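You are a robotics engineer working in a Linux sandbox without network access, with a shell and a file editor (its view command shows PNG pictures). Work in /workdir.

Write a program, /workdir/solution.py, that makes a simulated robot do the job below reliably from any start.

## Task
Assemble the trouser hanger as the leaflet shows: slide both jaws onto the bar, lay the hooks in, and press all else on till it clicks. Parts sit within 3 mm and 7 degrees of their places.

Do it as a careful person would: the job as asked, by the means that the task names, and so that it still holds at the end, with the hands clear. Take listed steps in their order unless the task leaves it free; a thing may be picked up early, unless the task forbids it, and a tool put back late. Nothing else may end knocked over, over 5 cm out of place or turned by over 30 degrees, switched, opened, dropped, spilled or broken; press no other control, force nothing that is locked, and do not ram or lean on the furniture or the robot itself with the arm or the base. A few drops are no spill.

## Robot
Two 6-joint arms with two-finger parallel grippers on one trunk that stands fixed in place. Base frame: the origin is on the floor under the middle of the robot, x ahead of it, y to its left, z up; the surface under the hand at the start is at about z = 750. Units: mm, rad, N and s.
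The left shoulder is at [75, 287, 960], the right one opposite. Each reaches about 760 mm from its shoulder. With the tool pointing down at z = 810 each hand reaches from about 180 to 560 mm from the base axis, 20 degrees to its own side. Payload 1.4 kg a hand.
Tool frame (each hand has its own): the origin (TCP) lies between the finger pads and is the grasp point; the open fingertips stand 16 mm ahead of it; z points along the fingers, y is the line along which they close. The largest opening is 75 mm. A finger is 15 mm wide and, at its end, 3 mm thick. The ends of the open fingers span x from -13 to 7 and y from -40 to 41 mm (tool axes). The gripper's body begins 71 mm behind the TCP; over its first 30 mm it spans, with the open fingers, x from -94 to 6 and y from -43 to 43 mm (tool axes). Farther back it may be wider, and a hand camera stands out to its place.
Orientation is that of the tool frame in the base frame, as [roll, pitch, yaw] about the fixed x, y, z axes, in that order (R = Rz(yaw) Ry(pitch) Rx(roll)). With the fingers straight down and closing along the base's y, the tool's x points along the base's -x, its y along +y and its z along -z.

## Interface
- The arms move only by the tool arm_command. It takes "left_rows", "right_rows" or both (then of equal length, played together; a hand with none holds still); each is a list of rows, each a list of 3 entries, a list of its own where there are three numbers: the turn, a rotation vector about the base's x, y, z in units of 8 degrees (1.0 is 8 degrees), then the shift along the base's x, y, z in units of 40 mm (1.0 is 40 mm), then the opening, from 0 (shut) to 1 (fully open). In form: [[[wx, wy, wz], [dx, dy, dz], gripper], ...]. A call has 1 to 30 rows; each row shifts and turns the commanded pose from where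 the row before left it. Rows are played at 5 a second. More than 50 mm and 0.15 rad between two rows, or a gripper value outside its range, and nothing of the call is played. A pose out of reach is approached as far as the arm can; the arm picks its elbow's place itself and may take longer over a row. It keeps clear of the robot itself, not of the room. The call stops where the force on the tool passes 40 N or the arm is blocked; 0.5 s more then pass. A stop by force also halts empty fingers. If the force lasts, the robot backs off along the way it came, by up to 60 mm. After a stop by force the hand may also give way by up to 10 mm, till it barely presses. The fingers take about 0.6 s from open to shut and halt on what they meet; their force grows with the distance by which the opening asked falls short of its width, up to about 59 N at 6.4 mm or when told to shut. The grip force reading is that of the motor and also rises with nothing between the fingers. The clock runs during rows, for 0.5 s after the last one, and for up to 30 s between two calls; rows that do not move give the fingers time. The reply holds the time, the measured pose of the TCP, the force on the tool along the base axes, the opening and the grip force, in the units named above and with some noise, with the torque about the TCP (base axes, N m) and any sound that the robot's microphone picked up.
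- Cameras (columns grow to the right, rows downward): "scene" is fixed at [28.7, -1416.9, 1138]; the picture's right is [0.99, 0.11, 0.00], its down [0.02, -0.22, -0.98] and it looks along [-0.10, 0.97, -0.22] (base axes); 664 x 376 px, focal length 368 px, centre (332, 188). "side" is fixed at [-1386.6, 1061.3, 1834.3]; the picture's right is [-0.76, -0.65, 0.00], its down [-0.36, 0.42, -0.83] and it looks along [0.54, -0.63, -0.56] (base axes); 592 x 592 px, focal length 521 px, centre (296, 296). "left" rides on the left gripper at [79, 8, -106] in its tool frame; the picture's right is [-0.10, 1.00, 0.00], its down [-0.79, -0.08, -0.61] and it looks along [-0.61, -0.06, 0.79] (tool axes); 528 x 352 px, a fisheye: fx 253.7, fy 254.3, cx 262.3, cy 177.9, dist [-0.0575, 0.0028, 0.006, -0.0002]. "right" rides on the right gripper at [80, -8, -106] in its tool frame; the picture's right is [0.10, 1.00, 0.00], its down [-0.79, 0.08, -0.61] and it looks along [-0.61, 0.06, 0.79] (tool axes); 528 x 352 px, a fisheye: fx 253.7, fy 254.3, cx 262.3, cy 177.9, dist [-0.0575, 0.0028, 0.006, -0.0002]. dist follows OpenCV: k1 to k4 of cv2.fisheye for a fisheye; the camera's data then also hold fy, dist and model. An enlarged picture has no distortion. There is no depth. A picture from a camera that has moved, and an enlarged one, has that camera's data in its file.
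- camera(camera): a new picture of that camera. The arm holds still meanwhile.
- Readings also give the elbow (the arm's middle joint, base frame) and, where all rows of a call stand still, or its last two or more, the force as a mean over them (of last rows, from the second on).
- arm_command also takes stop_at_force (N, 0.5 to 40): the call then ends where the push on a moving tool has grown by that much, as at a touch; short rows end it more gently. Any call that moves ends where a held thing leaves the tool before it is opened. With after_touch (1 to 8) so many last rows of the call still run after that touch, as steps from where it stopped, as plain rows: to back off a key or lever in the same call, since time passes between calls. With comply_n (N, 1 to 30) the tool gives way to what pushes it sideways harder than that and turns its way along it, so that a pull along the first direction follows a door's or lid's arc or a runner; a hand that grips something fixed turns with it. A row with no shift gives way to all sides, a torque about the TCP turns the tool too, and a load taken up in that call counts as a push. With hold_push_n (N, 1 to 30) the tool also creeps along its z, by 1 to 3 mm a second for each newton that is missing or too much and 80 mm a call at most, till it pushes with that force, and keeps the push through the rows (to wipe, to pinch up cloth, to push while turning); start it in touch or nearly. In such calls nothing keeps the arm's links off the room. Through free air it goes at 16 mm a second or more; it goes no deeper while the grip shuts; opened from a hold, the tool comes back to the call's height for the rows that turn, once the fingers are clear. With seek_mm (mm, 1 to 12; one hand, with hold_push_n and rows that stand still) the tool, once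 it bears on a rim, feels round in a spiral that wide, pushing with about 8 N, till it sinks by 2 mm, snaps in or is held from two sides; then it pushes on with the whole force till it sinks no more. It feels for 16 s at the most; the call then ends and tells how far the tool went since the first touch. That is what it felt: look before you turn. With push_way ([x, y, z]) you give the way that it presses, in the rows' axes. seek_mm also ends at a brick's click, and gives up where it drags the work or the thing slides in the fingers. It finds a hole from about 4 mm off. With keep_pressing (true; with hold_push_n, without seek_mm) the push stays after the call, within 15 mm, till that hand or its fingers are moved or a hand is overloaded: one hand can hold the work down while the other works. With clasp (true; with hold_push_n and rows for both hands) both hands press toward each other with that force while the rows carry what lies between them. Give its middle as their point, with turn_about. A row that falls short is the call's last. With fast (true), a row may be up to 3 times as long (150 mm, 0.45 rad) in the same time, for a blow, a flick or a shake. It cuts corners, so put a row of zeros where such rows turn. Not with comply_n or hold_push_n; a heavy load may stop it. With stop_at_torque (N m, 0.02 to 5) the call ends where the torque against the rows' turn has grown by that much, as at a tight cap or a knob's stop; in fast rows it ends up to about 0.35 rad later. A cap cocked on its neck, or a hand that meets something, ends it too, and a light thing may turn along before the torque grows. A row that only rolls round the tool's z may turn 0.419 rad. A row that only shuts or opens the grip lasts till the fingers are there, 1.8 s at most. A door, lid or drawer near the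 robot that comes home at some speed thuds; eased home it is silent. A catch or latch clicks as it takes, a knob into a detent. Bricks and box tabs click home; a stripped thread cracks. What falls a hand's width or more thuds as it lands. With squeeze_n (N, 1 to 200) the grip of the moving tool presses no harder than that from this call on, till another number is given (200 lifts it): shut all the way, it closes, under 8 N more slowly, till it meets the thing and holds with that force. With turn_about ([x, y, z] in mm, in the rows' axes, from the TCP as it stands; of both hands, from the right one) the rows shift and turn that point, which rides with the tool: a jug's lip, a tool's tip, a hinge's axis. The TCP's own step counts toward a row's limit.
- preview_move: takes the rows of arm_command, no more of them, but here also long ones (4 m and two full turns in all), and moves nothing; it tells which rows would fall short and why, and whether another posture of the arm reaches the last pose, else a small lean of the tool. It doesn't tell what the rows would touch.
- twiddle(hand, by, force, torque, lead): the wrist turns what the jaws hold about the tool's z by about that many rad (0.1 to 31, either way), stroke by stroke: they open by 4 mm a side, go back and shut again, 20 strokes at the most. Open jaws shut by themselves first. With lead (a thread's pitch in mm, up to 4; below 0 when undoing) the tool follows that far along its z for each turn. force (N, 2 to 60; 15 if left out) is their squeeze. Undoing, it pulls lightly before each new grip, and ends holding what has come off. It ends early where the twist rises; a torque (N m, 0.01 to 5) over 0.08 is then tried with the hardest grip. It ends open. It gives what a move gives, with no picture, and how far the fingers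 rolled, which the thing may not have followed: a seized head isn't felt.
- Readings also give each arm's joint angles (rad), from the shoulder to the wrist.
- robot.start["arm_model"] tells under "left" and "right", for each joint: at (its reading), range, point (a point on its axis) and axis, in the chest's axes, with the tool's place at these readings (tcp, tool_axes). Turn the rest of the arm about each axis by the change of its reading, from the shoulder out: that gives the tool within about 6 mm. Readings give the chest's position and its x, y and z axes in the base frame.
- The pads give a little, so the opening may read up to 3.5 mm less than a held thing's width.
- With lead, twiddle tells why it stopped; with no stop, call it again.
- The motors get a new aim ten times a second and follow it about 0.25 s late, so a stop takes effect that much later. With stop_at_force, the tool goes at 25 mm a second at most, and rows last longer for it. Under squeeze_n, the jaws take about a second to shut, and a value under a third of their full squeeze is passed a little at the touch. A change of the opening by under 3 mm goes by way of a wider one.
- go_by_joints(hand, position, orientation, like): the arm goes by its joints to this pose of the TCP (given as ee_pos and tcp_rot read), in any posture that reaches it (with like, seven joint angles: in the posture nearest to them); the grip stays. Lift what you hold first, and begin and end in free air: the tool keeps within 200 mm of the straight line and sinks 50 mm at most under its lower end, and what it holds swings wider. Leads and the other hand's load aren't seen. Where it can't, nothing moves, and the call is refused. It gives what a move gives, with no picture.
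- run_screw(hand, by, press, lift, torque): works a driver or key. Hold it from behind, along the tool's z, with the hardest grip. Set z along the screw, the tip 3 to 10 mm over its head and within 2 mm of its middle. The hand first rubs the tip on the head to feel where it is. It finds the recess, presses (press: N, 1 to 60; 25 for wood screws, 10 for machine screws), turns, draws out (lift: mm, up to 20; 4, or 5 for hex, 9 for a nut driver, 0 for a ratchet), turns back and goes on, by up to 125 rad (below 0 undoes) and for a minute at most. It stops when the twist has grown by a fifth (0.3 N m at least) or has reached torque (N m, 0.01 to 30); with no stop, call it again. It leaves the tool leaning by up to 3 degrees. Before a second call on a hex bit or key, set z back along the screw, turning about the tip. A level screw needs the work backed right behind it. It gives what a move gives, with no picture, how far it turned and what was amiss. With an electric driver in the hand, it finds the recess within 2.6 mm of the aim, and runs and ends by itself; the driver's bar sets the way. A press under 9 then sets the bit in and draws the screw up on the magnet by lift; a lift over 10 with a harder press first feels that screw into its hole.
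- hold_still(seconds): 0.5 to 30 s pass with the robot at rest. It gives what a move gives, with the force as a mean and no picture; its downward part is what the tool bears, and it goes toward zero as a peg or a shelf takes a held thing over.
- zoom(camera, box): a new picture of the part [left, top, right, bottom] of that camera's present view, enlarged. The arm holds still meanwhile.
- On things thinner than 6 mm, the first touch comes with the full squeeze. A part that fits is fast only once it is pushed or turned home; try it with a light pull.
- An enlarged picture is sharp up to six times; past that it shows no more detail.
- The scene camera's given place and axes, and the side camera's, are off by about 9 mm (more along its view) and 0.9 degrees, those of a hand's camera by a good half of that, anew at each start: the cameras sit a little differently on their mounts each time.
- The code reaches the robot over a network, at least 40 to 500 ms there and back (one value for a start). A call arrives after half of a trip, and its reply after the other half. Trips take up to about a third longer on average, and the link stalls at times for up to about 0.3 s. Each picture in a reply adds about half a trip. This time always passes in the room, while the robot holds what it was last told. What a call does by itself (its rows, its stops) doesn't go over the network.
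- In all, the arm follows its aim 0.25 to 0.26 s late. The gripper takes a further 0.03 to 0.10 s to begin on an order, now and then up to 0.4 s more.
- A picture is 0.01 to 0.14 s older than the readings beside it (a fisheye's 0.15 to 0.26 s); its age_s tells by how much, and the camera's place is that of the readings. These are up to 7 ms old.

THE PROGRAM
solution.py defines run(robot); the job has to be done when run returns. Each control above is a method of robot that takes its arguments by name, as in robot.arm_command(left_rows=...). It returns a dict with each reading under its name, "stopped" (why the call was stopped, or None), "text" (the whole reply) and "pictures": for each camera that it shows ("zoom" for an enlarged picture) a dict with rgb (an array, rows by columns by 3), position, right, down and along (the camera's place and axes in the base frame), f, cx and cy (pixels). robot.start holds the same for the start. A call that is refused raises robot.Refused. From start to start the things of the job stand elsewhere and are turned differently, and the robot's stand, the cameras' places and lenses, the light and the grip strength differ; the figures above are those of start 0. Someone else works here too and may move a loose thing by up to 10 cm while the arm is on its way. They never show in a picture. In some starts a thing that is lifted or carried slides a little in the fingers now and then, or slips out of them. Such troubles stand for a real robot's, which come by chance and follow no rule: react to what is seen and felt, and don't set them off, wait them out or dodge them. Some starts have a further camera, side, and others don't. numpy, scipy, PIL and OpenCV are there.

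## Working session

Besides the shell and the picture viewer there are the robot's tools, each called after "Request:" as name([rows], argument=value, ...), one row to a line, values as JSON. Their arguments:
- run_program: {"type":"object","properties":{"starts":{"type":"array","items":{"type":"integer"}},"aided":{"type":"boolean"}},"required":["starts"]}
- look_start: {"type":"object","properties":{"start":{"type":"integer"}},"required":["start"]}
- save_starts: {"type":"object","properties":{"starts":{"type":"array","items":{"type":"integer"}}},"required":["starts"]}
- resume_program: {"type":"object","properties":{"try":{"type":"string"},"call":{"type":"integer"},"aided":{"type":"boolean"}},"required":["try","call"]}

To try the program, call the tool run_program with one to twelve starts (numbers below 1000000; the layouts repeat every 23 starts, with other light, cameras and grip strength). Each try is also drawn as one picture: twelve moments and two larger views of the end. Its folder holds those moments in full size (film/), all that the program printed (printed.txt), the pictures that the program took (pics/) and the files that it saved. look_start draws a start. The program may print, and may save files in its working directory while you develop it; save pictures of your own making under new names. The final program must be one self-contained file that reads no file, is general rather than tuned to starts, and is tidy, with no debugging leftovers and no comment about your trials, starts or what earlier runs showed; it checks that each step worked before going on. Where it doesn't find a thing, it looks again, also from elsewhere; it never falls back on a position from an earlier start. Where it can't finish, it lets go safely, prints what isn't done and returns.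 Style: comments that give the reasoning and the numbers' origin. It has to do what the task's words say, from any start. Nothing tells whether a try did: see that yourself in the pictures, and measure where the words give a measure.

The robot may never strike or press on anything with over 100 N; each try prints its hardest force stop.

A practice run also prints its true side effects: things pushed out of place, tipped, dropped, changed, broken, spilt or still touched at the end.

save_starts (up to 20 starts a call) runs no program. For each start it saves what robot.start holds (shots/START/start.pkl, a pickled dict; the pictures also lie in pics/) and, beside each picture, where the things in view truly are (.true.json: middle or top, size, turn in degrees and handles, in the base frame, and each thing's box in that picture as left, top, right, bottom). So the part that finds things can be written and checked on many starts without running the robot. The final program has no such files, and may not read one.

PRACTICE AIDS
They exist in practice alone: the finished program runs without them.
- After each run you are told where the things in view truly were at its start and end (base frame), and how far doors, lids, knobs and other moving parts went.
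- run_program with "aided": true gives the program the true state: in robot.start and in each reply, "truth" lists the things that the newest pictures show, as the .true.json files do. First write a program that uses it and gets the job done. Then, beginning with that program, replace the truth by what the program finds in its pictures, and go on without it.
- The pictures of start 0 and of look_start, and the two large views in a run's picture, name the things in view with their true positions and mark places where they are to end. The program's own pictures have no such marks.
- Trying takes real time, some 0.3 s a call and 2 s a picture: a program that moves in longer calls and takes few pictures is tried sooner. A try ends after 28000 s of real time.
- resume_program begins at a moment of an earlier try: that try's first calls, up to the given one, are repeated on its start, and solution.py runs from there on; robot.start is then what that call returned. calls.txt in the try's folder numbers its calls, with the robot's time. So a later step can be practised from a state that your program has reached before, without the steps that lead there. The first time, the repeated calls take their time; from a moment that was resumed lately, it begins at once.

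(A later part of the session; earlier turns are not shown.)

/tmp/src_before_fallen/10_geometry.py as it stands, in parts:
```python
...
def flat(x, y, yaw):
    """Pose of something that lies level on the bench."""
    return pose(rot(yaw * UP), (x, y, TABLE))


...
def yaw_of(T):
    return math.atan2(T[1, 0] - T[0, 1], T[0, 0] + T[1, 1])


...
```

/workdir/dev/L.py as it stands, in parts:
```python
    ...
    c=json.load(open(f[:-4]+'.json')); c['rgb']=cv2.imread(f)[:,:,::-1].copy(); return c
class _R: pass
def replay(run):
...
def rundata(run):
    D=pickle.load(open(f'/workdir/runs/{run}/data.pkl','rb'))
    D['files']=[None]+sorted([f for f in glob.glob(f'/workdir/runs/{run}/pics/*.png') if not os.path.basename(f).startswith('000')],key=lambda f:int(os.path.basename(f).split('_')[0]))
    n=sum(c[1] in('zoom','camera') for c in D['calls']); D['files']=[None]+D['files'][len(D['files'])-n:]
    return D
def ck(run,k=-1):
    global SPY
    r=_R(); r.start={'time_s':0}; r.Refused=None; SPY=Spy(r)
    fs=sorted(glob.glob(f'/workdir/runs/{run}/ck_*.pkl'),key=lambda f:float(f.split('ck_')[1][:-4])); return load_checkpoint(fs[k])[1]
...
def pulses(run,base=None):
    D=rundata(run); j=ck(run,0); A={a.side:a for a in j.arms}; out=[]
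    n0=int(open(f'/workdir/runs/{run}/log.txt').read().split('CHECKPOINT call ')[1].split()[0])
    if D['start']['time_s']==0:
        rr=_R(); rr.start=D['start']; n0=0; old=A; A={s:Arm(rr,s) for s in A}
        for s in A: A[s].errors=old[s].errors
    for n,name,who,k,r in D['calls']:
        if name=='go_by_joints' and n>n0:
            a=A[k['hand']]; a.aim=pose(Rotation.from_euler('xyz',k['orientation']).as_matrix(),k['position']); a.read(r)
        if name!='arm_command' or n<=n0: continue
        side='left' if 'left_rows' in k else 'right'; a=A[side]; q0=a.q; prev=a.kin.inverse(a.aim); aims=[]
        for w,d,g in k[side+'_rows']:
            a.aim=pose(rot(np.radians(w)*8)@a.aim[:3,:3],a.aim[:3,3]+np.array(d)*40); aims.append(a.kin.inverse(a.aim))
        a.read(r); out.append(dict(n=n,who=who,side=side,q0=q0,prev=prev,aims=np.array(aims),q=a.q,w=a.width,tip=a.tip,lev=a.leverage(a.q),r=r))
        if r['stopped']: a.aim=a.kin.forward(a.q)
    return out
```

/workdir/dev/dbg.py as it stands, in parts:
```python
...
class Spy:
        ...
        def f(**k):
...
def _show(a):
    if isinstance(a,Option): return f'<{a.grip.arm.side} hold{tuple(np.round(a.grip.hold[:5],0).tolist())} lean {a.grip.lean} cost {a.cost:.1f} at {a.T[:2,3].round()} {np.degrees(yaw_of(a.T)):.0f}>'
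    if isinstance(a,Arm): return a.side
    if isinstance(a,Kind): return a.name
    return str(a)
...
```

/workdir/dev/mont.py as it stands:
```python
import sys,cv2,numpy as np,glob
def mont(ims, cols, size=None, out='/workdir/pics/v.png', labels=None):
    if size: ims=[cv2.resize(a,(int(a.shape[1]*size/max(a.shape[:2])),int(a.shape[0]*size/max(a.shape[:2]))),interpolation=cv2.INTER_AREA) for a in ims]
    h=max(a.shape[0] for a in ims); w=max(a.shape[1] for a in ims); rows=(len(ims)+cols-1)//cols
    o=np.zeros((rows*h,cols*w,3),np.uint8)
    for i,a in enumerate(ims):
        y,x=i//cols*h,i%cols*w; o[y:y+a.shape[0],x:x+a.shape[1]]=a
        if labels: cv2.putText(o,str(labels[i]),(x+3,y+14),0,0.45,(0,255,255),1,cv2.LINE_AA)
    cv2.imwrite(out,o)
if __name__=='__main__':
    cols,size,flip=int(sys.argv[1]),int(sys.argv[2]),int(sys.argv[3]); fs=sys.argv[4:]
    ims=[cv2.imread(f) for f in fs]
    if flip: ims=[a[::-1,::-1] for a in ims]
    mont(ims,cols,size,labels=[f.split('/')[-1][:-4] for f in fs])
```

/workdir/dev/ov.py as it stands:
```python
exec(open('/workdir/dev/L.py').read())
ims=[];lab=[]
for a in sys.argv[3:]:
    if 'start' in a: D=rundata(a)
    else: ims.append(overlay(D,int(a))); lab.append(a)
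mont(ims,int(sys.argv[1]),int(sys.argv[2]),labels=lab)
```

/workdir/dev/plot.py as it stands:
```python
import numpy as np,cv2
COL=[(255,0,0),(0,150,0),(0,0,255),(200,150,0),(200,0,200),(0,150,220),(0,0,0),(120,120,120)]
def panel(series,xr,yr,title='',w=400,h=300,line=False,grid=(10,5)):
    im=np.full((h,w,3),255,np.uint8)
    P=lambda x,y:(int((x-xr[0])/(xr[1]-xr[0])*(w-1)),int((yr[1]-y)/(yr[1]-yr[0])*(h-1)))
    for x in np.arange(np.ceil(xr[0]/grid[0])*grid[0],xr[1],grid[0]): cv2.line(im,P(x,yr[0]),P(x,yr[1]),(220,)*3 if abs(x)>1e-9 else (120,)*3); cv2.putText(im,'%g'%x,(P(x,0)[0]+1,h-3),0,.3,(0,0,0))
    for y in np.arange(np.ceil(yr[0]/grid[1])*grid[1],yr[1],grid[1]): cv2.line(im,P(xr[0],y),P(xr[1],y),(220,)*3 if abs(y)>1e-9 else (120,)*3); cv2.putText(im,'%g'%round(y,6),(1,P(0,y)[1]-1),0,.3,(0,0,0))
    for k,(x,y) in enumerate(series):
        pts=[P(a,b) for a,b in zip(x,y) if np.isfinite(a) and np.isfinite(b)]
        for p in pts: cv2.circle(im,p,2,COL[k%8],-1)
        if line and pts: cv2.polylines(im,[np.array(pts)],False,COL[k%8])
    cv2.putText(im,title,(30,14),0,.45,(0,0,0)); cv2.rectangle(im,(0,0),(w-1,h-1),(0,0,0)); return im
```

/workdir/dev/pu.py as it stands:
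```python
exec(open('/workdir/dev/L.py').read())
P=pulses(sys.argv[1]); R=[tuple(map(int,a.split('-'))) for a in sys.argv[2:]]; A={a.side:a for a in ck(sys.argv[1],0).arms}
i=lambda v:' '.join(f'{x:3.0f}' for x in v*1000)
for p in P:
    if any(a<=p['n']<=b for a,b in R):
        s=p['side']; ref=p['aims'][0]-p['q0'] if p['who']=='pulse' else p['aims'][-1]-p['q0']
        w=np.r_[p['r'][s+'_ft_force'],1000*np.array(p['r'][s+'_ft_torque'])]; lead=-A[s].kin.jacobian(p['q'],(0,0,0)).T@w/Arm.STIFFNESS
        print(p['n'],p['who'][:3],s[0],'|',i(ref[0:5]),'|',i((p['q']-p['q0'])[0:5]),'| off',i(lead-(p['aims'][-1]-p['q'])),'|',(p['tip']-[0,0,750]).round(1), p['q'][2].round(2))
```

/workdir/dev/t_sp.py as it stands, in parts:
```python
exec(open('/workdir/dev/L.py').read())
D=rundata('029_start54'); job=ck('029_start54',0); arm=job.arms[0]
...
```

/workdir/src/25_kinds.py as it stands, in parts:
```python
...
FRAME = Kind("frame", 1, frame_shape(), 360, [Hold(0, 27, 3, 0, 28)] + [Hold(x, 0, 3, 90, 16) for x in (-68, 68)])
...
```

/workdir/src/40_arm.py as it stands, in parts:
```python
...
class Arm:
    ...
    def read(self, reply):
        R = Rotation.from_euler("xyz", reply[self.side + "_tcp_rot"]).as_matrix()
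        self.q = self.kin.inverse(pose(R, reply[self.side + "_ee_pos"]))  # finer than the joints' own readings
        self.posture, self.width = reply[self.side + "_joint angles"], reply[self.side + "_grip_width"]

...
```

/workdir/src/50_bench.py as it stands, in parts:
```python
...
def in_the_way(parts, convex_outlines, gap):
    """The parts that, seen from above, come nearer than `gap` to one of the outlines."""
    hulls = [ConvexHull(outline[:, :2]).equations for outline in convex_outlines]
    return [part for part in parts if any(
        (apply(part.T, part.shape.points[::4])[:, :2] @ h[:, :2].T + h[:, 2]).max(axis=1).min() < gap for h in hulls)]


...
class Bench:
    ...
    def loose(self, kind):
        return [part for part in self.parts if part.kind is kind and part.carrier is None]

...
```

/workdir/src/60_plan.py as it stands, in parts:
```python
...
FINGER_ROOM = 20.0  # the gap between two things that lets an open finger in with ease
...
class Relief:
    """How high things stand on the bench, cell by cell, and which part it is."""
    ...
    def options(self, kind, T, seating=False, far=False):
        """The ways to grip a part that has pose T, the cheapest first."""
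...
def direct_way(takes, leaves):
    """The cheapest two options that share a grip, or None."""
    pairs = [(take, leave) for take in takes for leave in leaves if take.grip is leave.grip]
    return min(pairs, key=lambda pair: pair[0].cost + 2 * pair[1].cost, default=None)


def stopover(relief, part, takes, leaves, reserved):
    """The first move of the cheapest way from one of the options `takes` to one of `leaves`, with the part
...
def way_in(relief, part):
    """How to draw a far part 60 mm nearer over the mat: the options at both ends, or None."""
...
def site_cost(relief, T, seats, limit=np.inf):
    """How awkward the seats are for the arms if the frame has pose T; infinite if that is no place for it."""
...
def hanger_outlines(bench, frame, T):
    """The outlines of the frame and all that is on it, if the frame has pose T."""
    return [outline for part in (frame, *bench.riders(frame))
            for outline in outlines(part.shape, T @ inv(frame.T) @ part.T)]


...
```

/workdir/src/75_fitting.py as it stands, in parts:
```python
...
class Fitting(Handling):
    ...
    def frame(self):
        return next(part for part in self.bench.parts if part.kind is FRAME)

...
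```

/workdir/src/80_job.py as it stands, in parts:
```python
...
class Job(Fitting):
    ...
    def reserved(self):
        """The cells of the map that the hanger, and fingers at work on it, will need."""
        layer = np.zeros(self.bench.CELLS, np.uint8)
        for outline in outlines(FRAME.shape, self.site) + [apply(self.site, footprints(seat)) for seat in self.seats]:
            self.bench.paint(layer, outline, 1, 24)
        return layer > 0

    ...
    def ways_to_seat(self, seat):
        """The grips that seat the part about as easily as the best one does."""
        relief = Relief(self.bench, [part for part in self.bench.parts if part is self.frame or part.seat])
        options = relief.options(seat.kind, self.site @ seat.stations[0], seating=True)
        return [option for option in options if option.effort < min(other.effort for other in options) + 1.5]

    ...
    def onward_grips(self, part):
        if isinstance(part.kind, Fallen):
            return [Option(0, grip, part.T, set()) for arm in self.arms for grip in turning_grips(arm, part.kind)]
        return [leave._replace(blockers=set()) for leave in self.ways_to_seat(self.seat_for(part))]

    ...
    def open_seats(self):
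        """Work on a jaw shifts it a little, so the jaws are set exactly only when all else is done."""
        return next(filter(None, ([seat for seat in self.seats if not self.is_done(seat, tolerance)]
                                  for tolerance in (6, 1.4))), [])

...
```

View /workdir/pics/v.png

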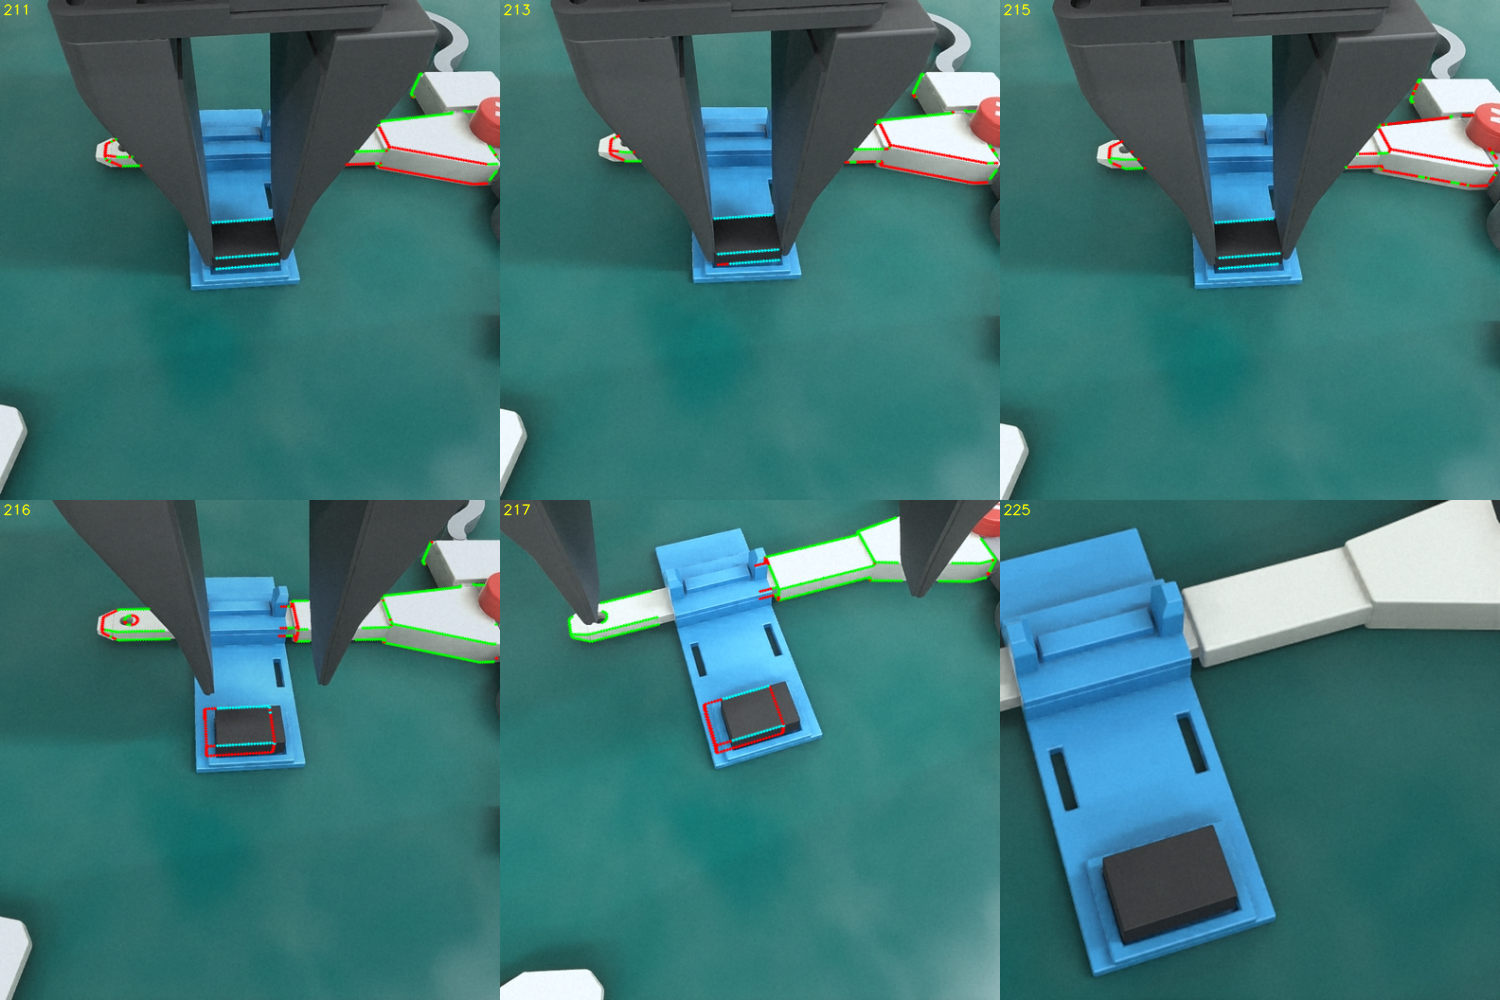

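```bash
cd /workdir && dev/lg 030_start16 440 490 | grep -v "fit sight_jaw" | cut -c1-110; python3 dev/pu.py 030_start16 480-494 2>&1 | cut -c1-170 | head -30
```

```text
[449 p191] jaw [165.82 -0.39 0.17] 1.43 0.88
[451 p192] jaw [145.25 -0.32 0.28] 1.68 0.95
[453 p193] jaw [124.6 0.04 0.26] 1.92 0.96
[455 p194] jaw [119.31 -0.03 0.2 ] 1.69 0.97
[459 p195] jaw [117.7 -0.21 0.21] 1.14 0.97
[462 p196] jaw [117.72 -0.21 0.13] 1.13 0.96
[462 p196] >> pick pad <left lean 0 cost 0.4 at [258. 384.] -158>
[468 p198] fit locate pad 0.92/126 [0.36 1.3 1.74] [0.7 0.3 -0.3]
[476 p200] fit refit pad 0.62/60 [0. 0.54 0.09] [0.5 0.1 -0.3]
[476 p200] fit refit pad 0.95/78 [-0.42 -1.74 2.13] [-0.6 1.8 0.9]
[476 p200] >> insert pad on the left <left lean 0 cost 0.2 at [355. 210.] -92>
[480 p202] jaw [-118.03 0.16 0.03] -0.31 0.88
[486 p205] fit sight_hanger frame 0.70/634 [0.73 1.45 -0.43] [-0.1 -0.1 0.2]
[486 p205] fit sight_hanger jaw 0.54/178 [-0.41 -0.04 -0. ] [0. -0. 0.5]
[486 p205] fit refit pad 0.66/79 [-0. -0.04 0.01] [0. 0. 0.1]
[486 p205] fit refit pad 0.63/78 [0.14 -0.27 0.37] [-0.1 -2. 2.4]
[490 p206] fit sight_hanger jaw 0.49/178 [-0.01 -0.01 0.01] [-0. -0. 0.1]
Traceback (most recent call last):
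  File "/workdir/dev/pu.py", line 2, in <module>
    P=pulses(sys.argv[1]); R=[tuple(map(int,a.split('-'))) for a in sys.argv[2:]]; A={a.side:a for a in ck(sys.argv[1],0).arms}
  File "<string>", line 64, in pulses
  File "<string>", line 47, in ck
  File "<string>", line 115, in load_checkpoint
  File "<string>", line 96, in load_checkpoint
  File "<string>", line 67, in load_checkpoint
AttributeError: Can't get attribute 'Refused' on <module '__main__' from '/workdir/dev/pu.py'>
```

```bash
cd /workdir && sed -i 's/^class _R: pass/class _R: pass\nclass Refused(Exception): pass/' dev/L.py && python3 dev/pu.py 030_start16 480-494 2>&1 | cut -c1-170 | head -30;  python3 dev/ov.py 4 400 030_start16 203 204 205 206
```

```text
482 fol l |   8  78  14 -83  -1 |   6  79  17 -80  -1 | off  -0   1   8  32  -6   1 | [357.3 206.9   8. ] 1.96
484 pul l |  -0   1  -0 -56 -38 |  -2   1  -1 -14  -3 | off  -4   3   6  30   2 -13 | [361.1 206.9   7.2] 1.96
485 pul l |   1   1   0  39 -44 |   1  -1   2   4  -6 | off   1  -4  -0  -0  -7  -3 | [359.4 206.    7.6] 1.96
487 pul l |   1   1  -0 -42 -32 |  -1   1  -2  -5  -2 | off  -0   4   7  35  -7   0 | [360.9 205.5   7.3] 1.96
488 pul l |   1   1   0  -1  35 |   1  -0   1  -0   8 | off  -0  -2  -2  -7   9   9 | [361.  205.7   7.2] 1.96
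489 pul l |   1   1   0  -1 -34 |  -2  -1   1  -1  -6 | off  -5  -0   3   3   8  -4 | [360.9 205.2   7.3] 1.96
491 pul l |   2   1  -1 -33 -30 |   3   0  -0   0   0 | off  -2  -4  -1   1   8   1 | [360.7 204.4   7.3] 1.96
492 pul l |   0   1  -0 -38  29 |  -1   0  -1  -4   1 | off  -1   0   0   1  -3   5 | [362.1 204.3   7.2] 1.96
493 pul l |   0   1   0  31  26 |   1   0  -0   3   4 | off   4   2   2   9 -10   5 | [361.6 204.8   7.2] 1.96
```

View /workdir/pics/v.png

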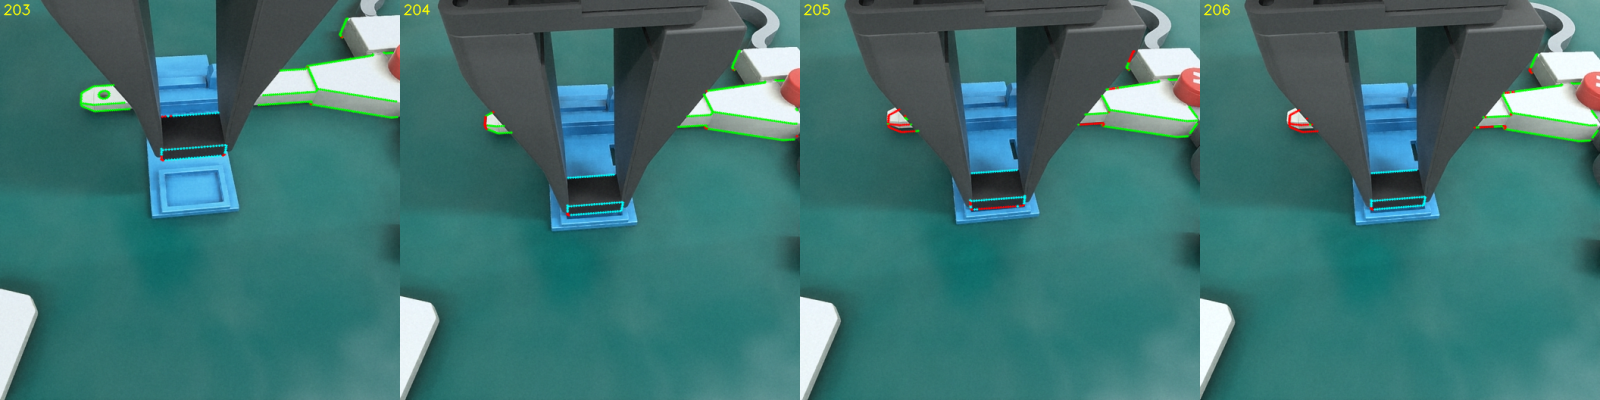

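```bash
cd /workdir && cat > /tmp/a.py <<'E'
exec(open('/workdir/dev/L.py').read())
job=ck('030_start14',5)
seat=job.open_seats()[0]; part=job.bench.loose(seat.kind)[0]
print(seat,part.centre)
for o in job.ways_to_seat(seat): print('leave',_show(o),[str(b) for b in o.blockers])
rel=Relief(job.bench,[part]); takes=rel.options(part.kind,part.T)
for o in takes[:6]: print('take',_show(o),[str(b) for b in o.blockers])
print(direct_way(takes,job.ways_to_seat(seat)))
l=stopover(rel,part,takes,job.onward_grips(part),job.reserved()); print(l and [(_show(o),[str(b) for b in o.blockers]) for o in l])
l=way_in(rel,part); print(l and [(_show(o),[str(b) for b in o.blockers]) for o in l])
im=np.dstack([rel.mat*60+job.reserved()*120,(rel.height>0)*200,np.clip(rel.room*3,0,255)]).astype(np.uint8)
cv2.imwrite('pics/v.png',im[100:400,100:650][::-1,::-1].repeat(2,0).repeat(2,1))
S=[]
for d in sorted(glob.glob('runs/030_*')):
    D=rundata(d[5:]); F=[f for f in D['fits'] if f['who']=='sight_hanger' and f['name']=='jaw' and f['share']>0]
    import re
    L=[tuple(map(float,m)) for m in re.findall(r'fit sight_hanger jaw ([\d.]+)/(\d+)',open(d+'/log.txt').read())]
    print(d[-2:],len(F),[f'{s:.2f}/{c:.0f}' for s,c in L if s<0.62 and c>100][:14])
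E
OMP_NUM_THREADS=1 python3 /tmp/a.py; grep -E ">> (draw_in|pick|set_down|insert|move_frame)|SETBACK" runs/030_start14/log.txt | cut -c1-190 | sed -n 8,11p
```

```text
large hook [520.65 258.22 755.23]
take <left hold(0, 88, 3, 0, 56) lean 0 cost 0.5 at [566. 212.] 44> []
take <left hold(0, 88, 3, 0, 56) lean 10 cost 0.7 at [566. 212.] 44> []
take <left hold(-12.0, 109.0, 3.0, 120.0, 8.0) lean 0 cost 1.0 at [566. 212.] 44> []
take <left hold(-21.0, 100.0, 3.0, 150.0, 8.0) lean 0 cost 1.0 at [566. 212.] 44> []
take <left hold(0, 88, 3, -36, 56) lean 0 cost 1.0 at [566. 212.] 44> []
take <left hold(0.0, 112.0, 3.0, 90.0, 8.0) lean 0 cost 1.0 at [566. 212.] 44> []
None
None
[('<left hold(0, 88, 3, 0, 56) lean 35 cost 3.8 at [566. 212.] 44>', []), ('<left hold(0, 88, 3, 0, 56) lean 35 cost 3.8 at [507. 217.] 44>', [])]
12 79 ['0.48/173', '0.55/213', '0.54/218', '0.54/224', '0.47/227', '0.53/220']
13 83 ['0.59/350']
14 0 []
15 86 ['0.41/325']
16 26 ['0.54/178', '0.49/178', '0.37/175', '0.38/177', '0.42/178', '0.35/353', '0.29/494', '0.35/389', '0.19/215', '0.34/394', '0.32/388', '0.30/188']
17 75 ['0.45/352']
18 93 []
19 81 ['0.59/168', '0.46/334', '0.00/177', '0.00/177']
20 73 ['0.40/145', '0.32/451', '0.41/456', '0.59/144', '0.59/144']
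21 79 ['0.45/327', '0.49/451', '0.50/452', '0.61/329']
22 84 ['0.61/162', '0.00/126', '0.00/126']
69 83 ['0.57/587', '0.58/587', '0.42/165', '0.61/325', '0.52/162', '0.47/162']
[269 p138 312s] >> draw_in large hook <left hold(0, 88, 3, 0, 56) lean 35 cost 3.8 at [621. 231.] 44> <left hold(0, 88, 3, 0, 56) lean 35 cost 4.2 at [565. 210.] 44>
[286 p143 343s] >> draw_in large hook <left hold(0, 88, 3, 0, 56) lean 35 cost 3.8 at [566. 212.] 44> <left hold(0, 88, 3, 0, 56) lean 35 cost 3.8 at [507. 217.] 44>
[303 p148 373s] >> pick end stop <left hold(0, 0, 5, 90, 20) lean 0 cost 0.2 at [383. 317.] 157>
[319 p152 398s] >> set_down <left hold(0, 0, 5, 90, 20) lean 0 cost 0.2 at [375. 325.] 180>
```

View /workdir/pics/v.png

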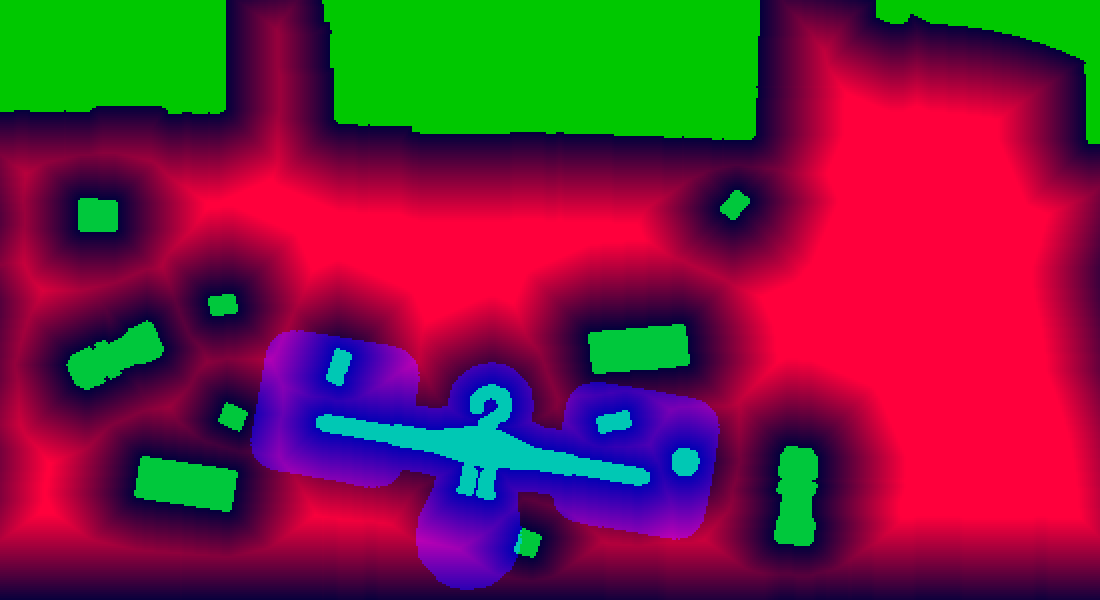

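```bash
cd /workdir && cat dev/plansim.py; cat > /tmp/a.py <<'E'
exec(open('/workdir/dev/L.py').read())
print([ (d[-2:],round(np.degrees(yaw_of(ck(d[5:],-1).frame.T)))) for d in sorted(glob.glob('runs/02[35]_*'))])
job=ck('030_start14',0); bench=job.bench; frame=job.frame; seats=job.open_seats()
relief = Relief(bench, without=bench.parts); takes = relief.options(FRAME, frame.T)
R=[]
for x, y, yaw in itertools.product(range(350, 471, 30), (0, -35, 35, -70, 70), (-90, 90, -100, 100, -80, 80)):
    T = flat(x, y, np.radians(yaw)); c=site_cost(relief,T,seats)
    if c<np.inf:
        w=direct_way(takes, relief.options(FRAME, T))
        R.append((round(c,1),w and round((w[0].cost+w[1].cost)/4,1),len(in_the_way(filter(movable, bench.parts), hanger_outlines(bench, frame, T), FINGER_ROOM)),x,y,yaw))
for r in sorted(R,key=lambda r:r[0])[:14]: print(*r)
E
OMP_NUM_THREADS=1 python3 /tmp/a.py
```

```text
exec(open('/workdir/dev/L.py').read())
note=lambda *a:None
Job.advance=_advance
OUT=[]
def pick(self,part,o): self.held=part; OUT.append(f'{o.grip.arm.side[0].upper()}:{part}@{o.grip.lean}')
def put(self,o): self.held.T=o.T; OUT[-1]+=f'>({o.T[0,3]:.0f},{o.T[1,3]:.0f},{np.degrees(yaw_of(o.T)):.0f})'
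def ins(self,seat,o): p=self.held; p.T=self.frame.T@seat.in_frame; p.ride_on(self.base_of(seat)); p.seat=seat; seat.part=p; seat.has_clicked=True; OUT[-1]+='!'
def dr(self,p,a,b): p.T=b.T; OUT.append(f'DRAG {a.grip.arm.side[0]}:{p}@{a.grip.lean}/{a.grip.hold.askew}')
Job.draw_in=dr; Job.pick=pick; Job.put=put; Job.insert=Job.slide_on=ins
ims=[]; Bench.lose=lambda s,p:None
for run in sys.argv[1:]:
    j=ck(run,0 if '013' in run else -1); [setattr(s,'has_clicked',s.part is not None) for s in j.seats]; OUT.clear(); t0=time.time()
    r=Relief(j.bench); im=np.dstack([np.clip(r.height*10,0,255),r.mat*90,(r.owner>=0)*255]).astype(np.uint8)
    try:
        for seat in j.seats:
            for _ in range(12):
                try:
                    if seat.part is None: j.advance(seat)
                except Setback as e: OUT.append('SB '+str(e))
            if seat.part is None: raise Setback('loop '+str(seat))
    except Setback as e: OUT.append('SETBACK '+str(e))
    if j.site is not None:
        for o in outlines(FRAME.shape,j.site)+[apply(j.site,footprints(s)) for s in j.seats]: cv2.polylines(im,[cv2.convexHull(np.stack(j.bench.cells(o)[::-1],1).astype(np.int32))],True,(0,255,255))
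    ims.append(im[450:50:-1,::-1])
    print(run,len(j.bench.parts),len(OUT),f'{time.time()-t0:.0f}s',' '.join(OUT))
mont(ims,3,440)
[('23', -90), ('24', -88), ('25', -92), ('26', -88), ('27', -93), ('28', -90), ('29', -108), ('30', -91), ('31', -89), ('32', -104), ('33', 91), ('34', -78), ('46', -90), ('47', -89), ('48', -92), ('49', -87), ('50', -91), ('51', -87), ('52', -101), ('53', -88), ('54', -90), ('55', -103), ('56', 91), ('57', -78)]
8.9 0.8 3 350 -70 -100
8.9 0.5 1 350 70 -80
9.0 0.8 3 350 -70 -90
9.0 0.5 1 350 70 -90
9.2 0.7 2 350 -35 -90
9.2 0.5 2 350 35 -90
9.3 0.5 2 350 -70 100
9.3 0.5 0 350 70 -100
9.3 0.5 0 350 70 80
9.4 0.5 2 350 -35 90
9.4 0.7 2 350 -35 -100
9.4 0.5 2 350 -35 100
9.4 0.6 2 350 -35 -80
9.4 0.5 2 350 -35 80
```

```bash
cd /workdir && for r in 12 19 20 21 22 69; do echo "== $r"; grep -E "fit sight_hanger jaw 0\.[0-5][0-9]/[0-9]{3}|>> (insert|press_on|adjust|reex|inspect|find_h)|SETBACK" runs/030_start$r/log.txt | grep -B1 -E "fit sight|SETBACK" | grep -v "^--" | sed 's/hold([^)]*) //; s/ [0-9]*s\]/]/; s/  */ /g; s/fit sight_hanger//' | cut -c1-60 | head -14; done
```

```text
== 12
[164 p128] SETBACK the frame is no longer where it was
[748 p290] >> insert end stop on the left <left lean -10 cos
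[767 p298]  jaw 0.48/173 [-0.01 -0.01 -0. ] [ 0. -0. -0.]
[772 p299]  jaw 0.55/213 [-0.42 -0.03 0. ] [-0.1 -0. 0.4]
[777 p300]  jaw 0.54/218 [-0.08 -0.04 0. ] [-0.1 -0. 0.1]
[781 p301]  jaw 0.54/224 [-0.05 -0.02 0.01] [-0. 0. 0.1]
[784 p302]  jaw 0.47/227 [-0.01 -0.03 0. ] [-0. -0. 0.]
[788 p303]  jaw 0.53/220 [-0.04 -0.04 0. ] [-0. 0. 0.1]
== 19
[732 p291] >> insert pad on the left <left lean 0 cost 0.3 a
[748 p298]  jaw 0.59/168 [-0.18 0.06 0. ] [ 0.1 -0. 0.1]
[764 p302]  jaw 0.46/334 [0.23 0.09 0. ] [0.1 0. 0.7]
[902 p339] >> insert end stop on the right <right lean 0 cos
[906 p341]  jaw 0.00/177 [-0.02 0. 0. ] [-0. 0. 0.]
[906 p341]  jaw 0.00/177 [-0.02 0. 0. ] [-0. 0. -0.]
== 20
[646 p247] >> insert pad on the right <right lean -10 cost 0
[657 p252]  jaw 0.40/145 [ 0.35 -0.02 0. ] [-0. -0. -0.3]
[684 p259]  jaw 0.32/451 [-0.21 0.14 -0. ] [-0. -0. 0.6]
[707 p263]  jaw 0.41/456 [-0.41 0.17 0. ] [0.1 0. 0.3]
[795 p282] >> press_on end stop on the left
[798 p283]  jaw 0.59/144 [0.08 0.01 0. ] [-0.1 0. -0. ]
[798 p283]  jaw 0.59/144 [0.02 0.01 0. ] [-0.1 0. -0. ]
== 21
[679 p254] >> insert pad on the right <right lean 0 cost 0.2
[711 p264]  jaw 0.45/327 [0.52 0.04 0. ] [ 0.2 0. -0.5]
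[764 p280] >> press_on end stop on the left
[767 p281]  jaw 0.49/451 [-0.08 0.03 -0. ] [0. 0. 0.5]
[767 p281]  jaw 0.50/452 [ 0.01 0.03 -0. ] [0. 0. 0.2]
== 22
[145 p111] SETBACK the button is no longer where it was
[939 p323] >> insert end stop on the right <right lean 0 cos
[944 p325]  jaw 0.00/126 [ 0. 0. -0.] [ 0. -0. -0.]
[944 p325]  jaw 0.00/126 [ 0. 0. -0.] [ 0. -0. -0.]
== 69
[456 p194] >> insert neck cover <left lean 0 cost 0.3 at [40
[535 p220] SETBACK the jaw is no longer where it was
[597 p237]  jaw 0.57/587 [ 0.27 0.01 -0. ] [ 0.1 0. -0. ]
[597 p237]  jaw 0.58/587 [ 0.21 0.01 -0. ] [ 0.1 0. -0. ]
[633 p248] >> insert pad on the left <left lean 0 cost 0.2 a
[645 p254]  jaw 0.42/165 [-0.02 -0.04 -0. ] [ 0. -0. 0.2]
[1076 p363] >> insert spring on the left <left lean 0 cost 0
[1123 p377] SETBACK the spring is no longer where it was
[1268 p410] >> inspect
[1278 p412]  jaw 0.52/162 [ 0.46 -0.03 -0.01] [0.1 0. 0.4]
[1278 p412]  jaw 0.47/162 [ 0.28 -0.03 -0.01] [0. 0. 0.3]
```

```bash
cd /workdir && dev/ins "pad" 030_start19 030_start20 030_start21 030_start69 | cut -c1-520; dev/lg 030_start69 1076 1130 | grep -v "fit " | cut -c1-100;  dev/lg 030_start12 140 170 | cut -c1-100; python3 dev/ov.py 4 400 030_start12 298 303 030_start20 259 263 030_start21 264 281 030_start69 237 254
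```

```text
19 732 pad left <left lean 0 at [327. 47.] -90>; al [0.2 1.6 3.1]; snap; en [0.4 0.3 2.4];
19 778 pad right <right lean 0 at [324. -187.] -92>; al [0.0 0.9 2.9]; snap; en [0.7 0.0 1.6];
20 597 pad left <left lean 0 at [327. 47.] -91>; al [0.4 0.0 2.6]; snap; en [-0.5 -0.1 1.3];
20 646 pad right <right lean -10 at [323. -190.] -92>; al [-0.5 0.2 3.5]; snap; en [-0.1 -0.1 2.0];
21 646 pad left <left lean 0 at [323. 47.] -90>; al [0.9 1.1 4.2]; snap; en [-0.6 0.1 1.0];
21 679 pad right <right lean 0 at [321. -190.] -91>; al [-0.3 1.7 3.1]; snap; en [-0.1 1.0 2.0];
69 633 pad left <left lean 0 at [326. 189.] -90>; al [0.7 1.4 3.9]; snap; en [1.1 0.2 1.8];
69 686 pad right <right lean 0 at [323. -46.] -93>; al [-1.2 0.9 4.0]; snap; en [0.5 0.9 0.4];
[1076 p363] >> insert spring on the left <left lean 0 cost 0.2 at [360. 188.] -91>
[1080 p365] jaw [-115.72 -0.61 0.41] -0.19 0.86
[1089 p369] aligned [0.38 1.55 21.01]
[1093 p369] entered [-1.15 -1.77 15.87]
[1106 p373] aligned [0.48 1.34 4.29]
[1110 p373] entered [0.53 -0.67 1.81]
[1111 p373] pressed 4 [0.63 -0.56 1.8 ]
[1112 p373] REPLY {'heard': 'snap'} 
[1112 p373] pressed 10 [0.72 -0.56 0.91]
[1115 p374] >> pick spring <right lean 40 cost 6.2 at [614. -108.] -24>
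[1123 p377] SETBACK the spring is no longer where it was
[1125 p377] >> look_for spring
[1130 p379] >> pick spring <right lean 35 cost 6.7 at [614. -107.] 156>
[156 p124] missing []
[156 p124] >> move_frame
[156 p124] >> pick frame <left lean 0 cost 1.0 at [391. 0.] -88>
[164 p128] fit locate frame 0.18/286 [1.05 -1.34 1.72] [0.1 -0.2 -0.4]
[164 p128] SETBACK the frame is no longer where it was
[164 p128] >> look_for frame
[168 p130] >> move_frame
[168 p130] >> pick frame <left lean 0 cost 1.0 at [378. 99.] -98>
```

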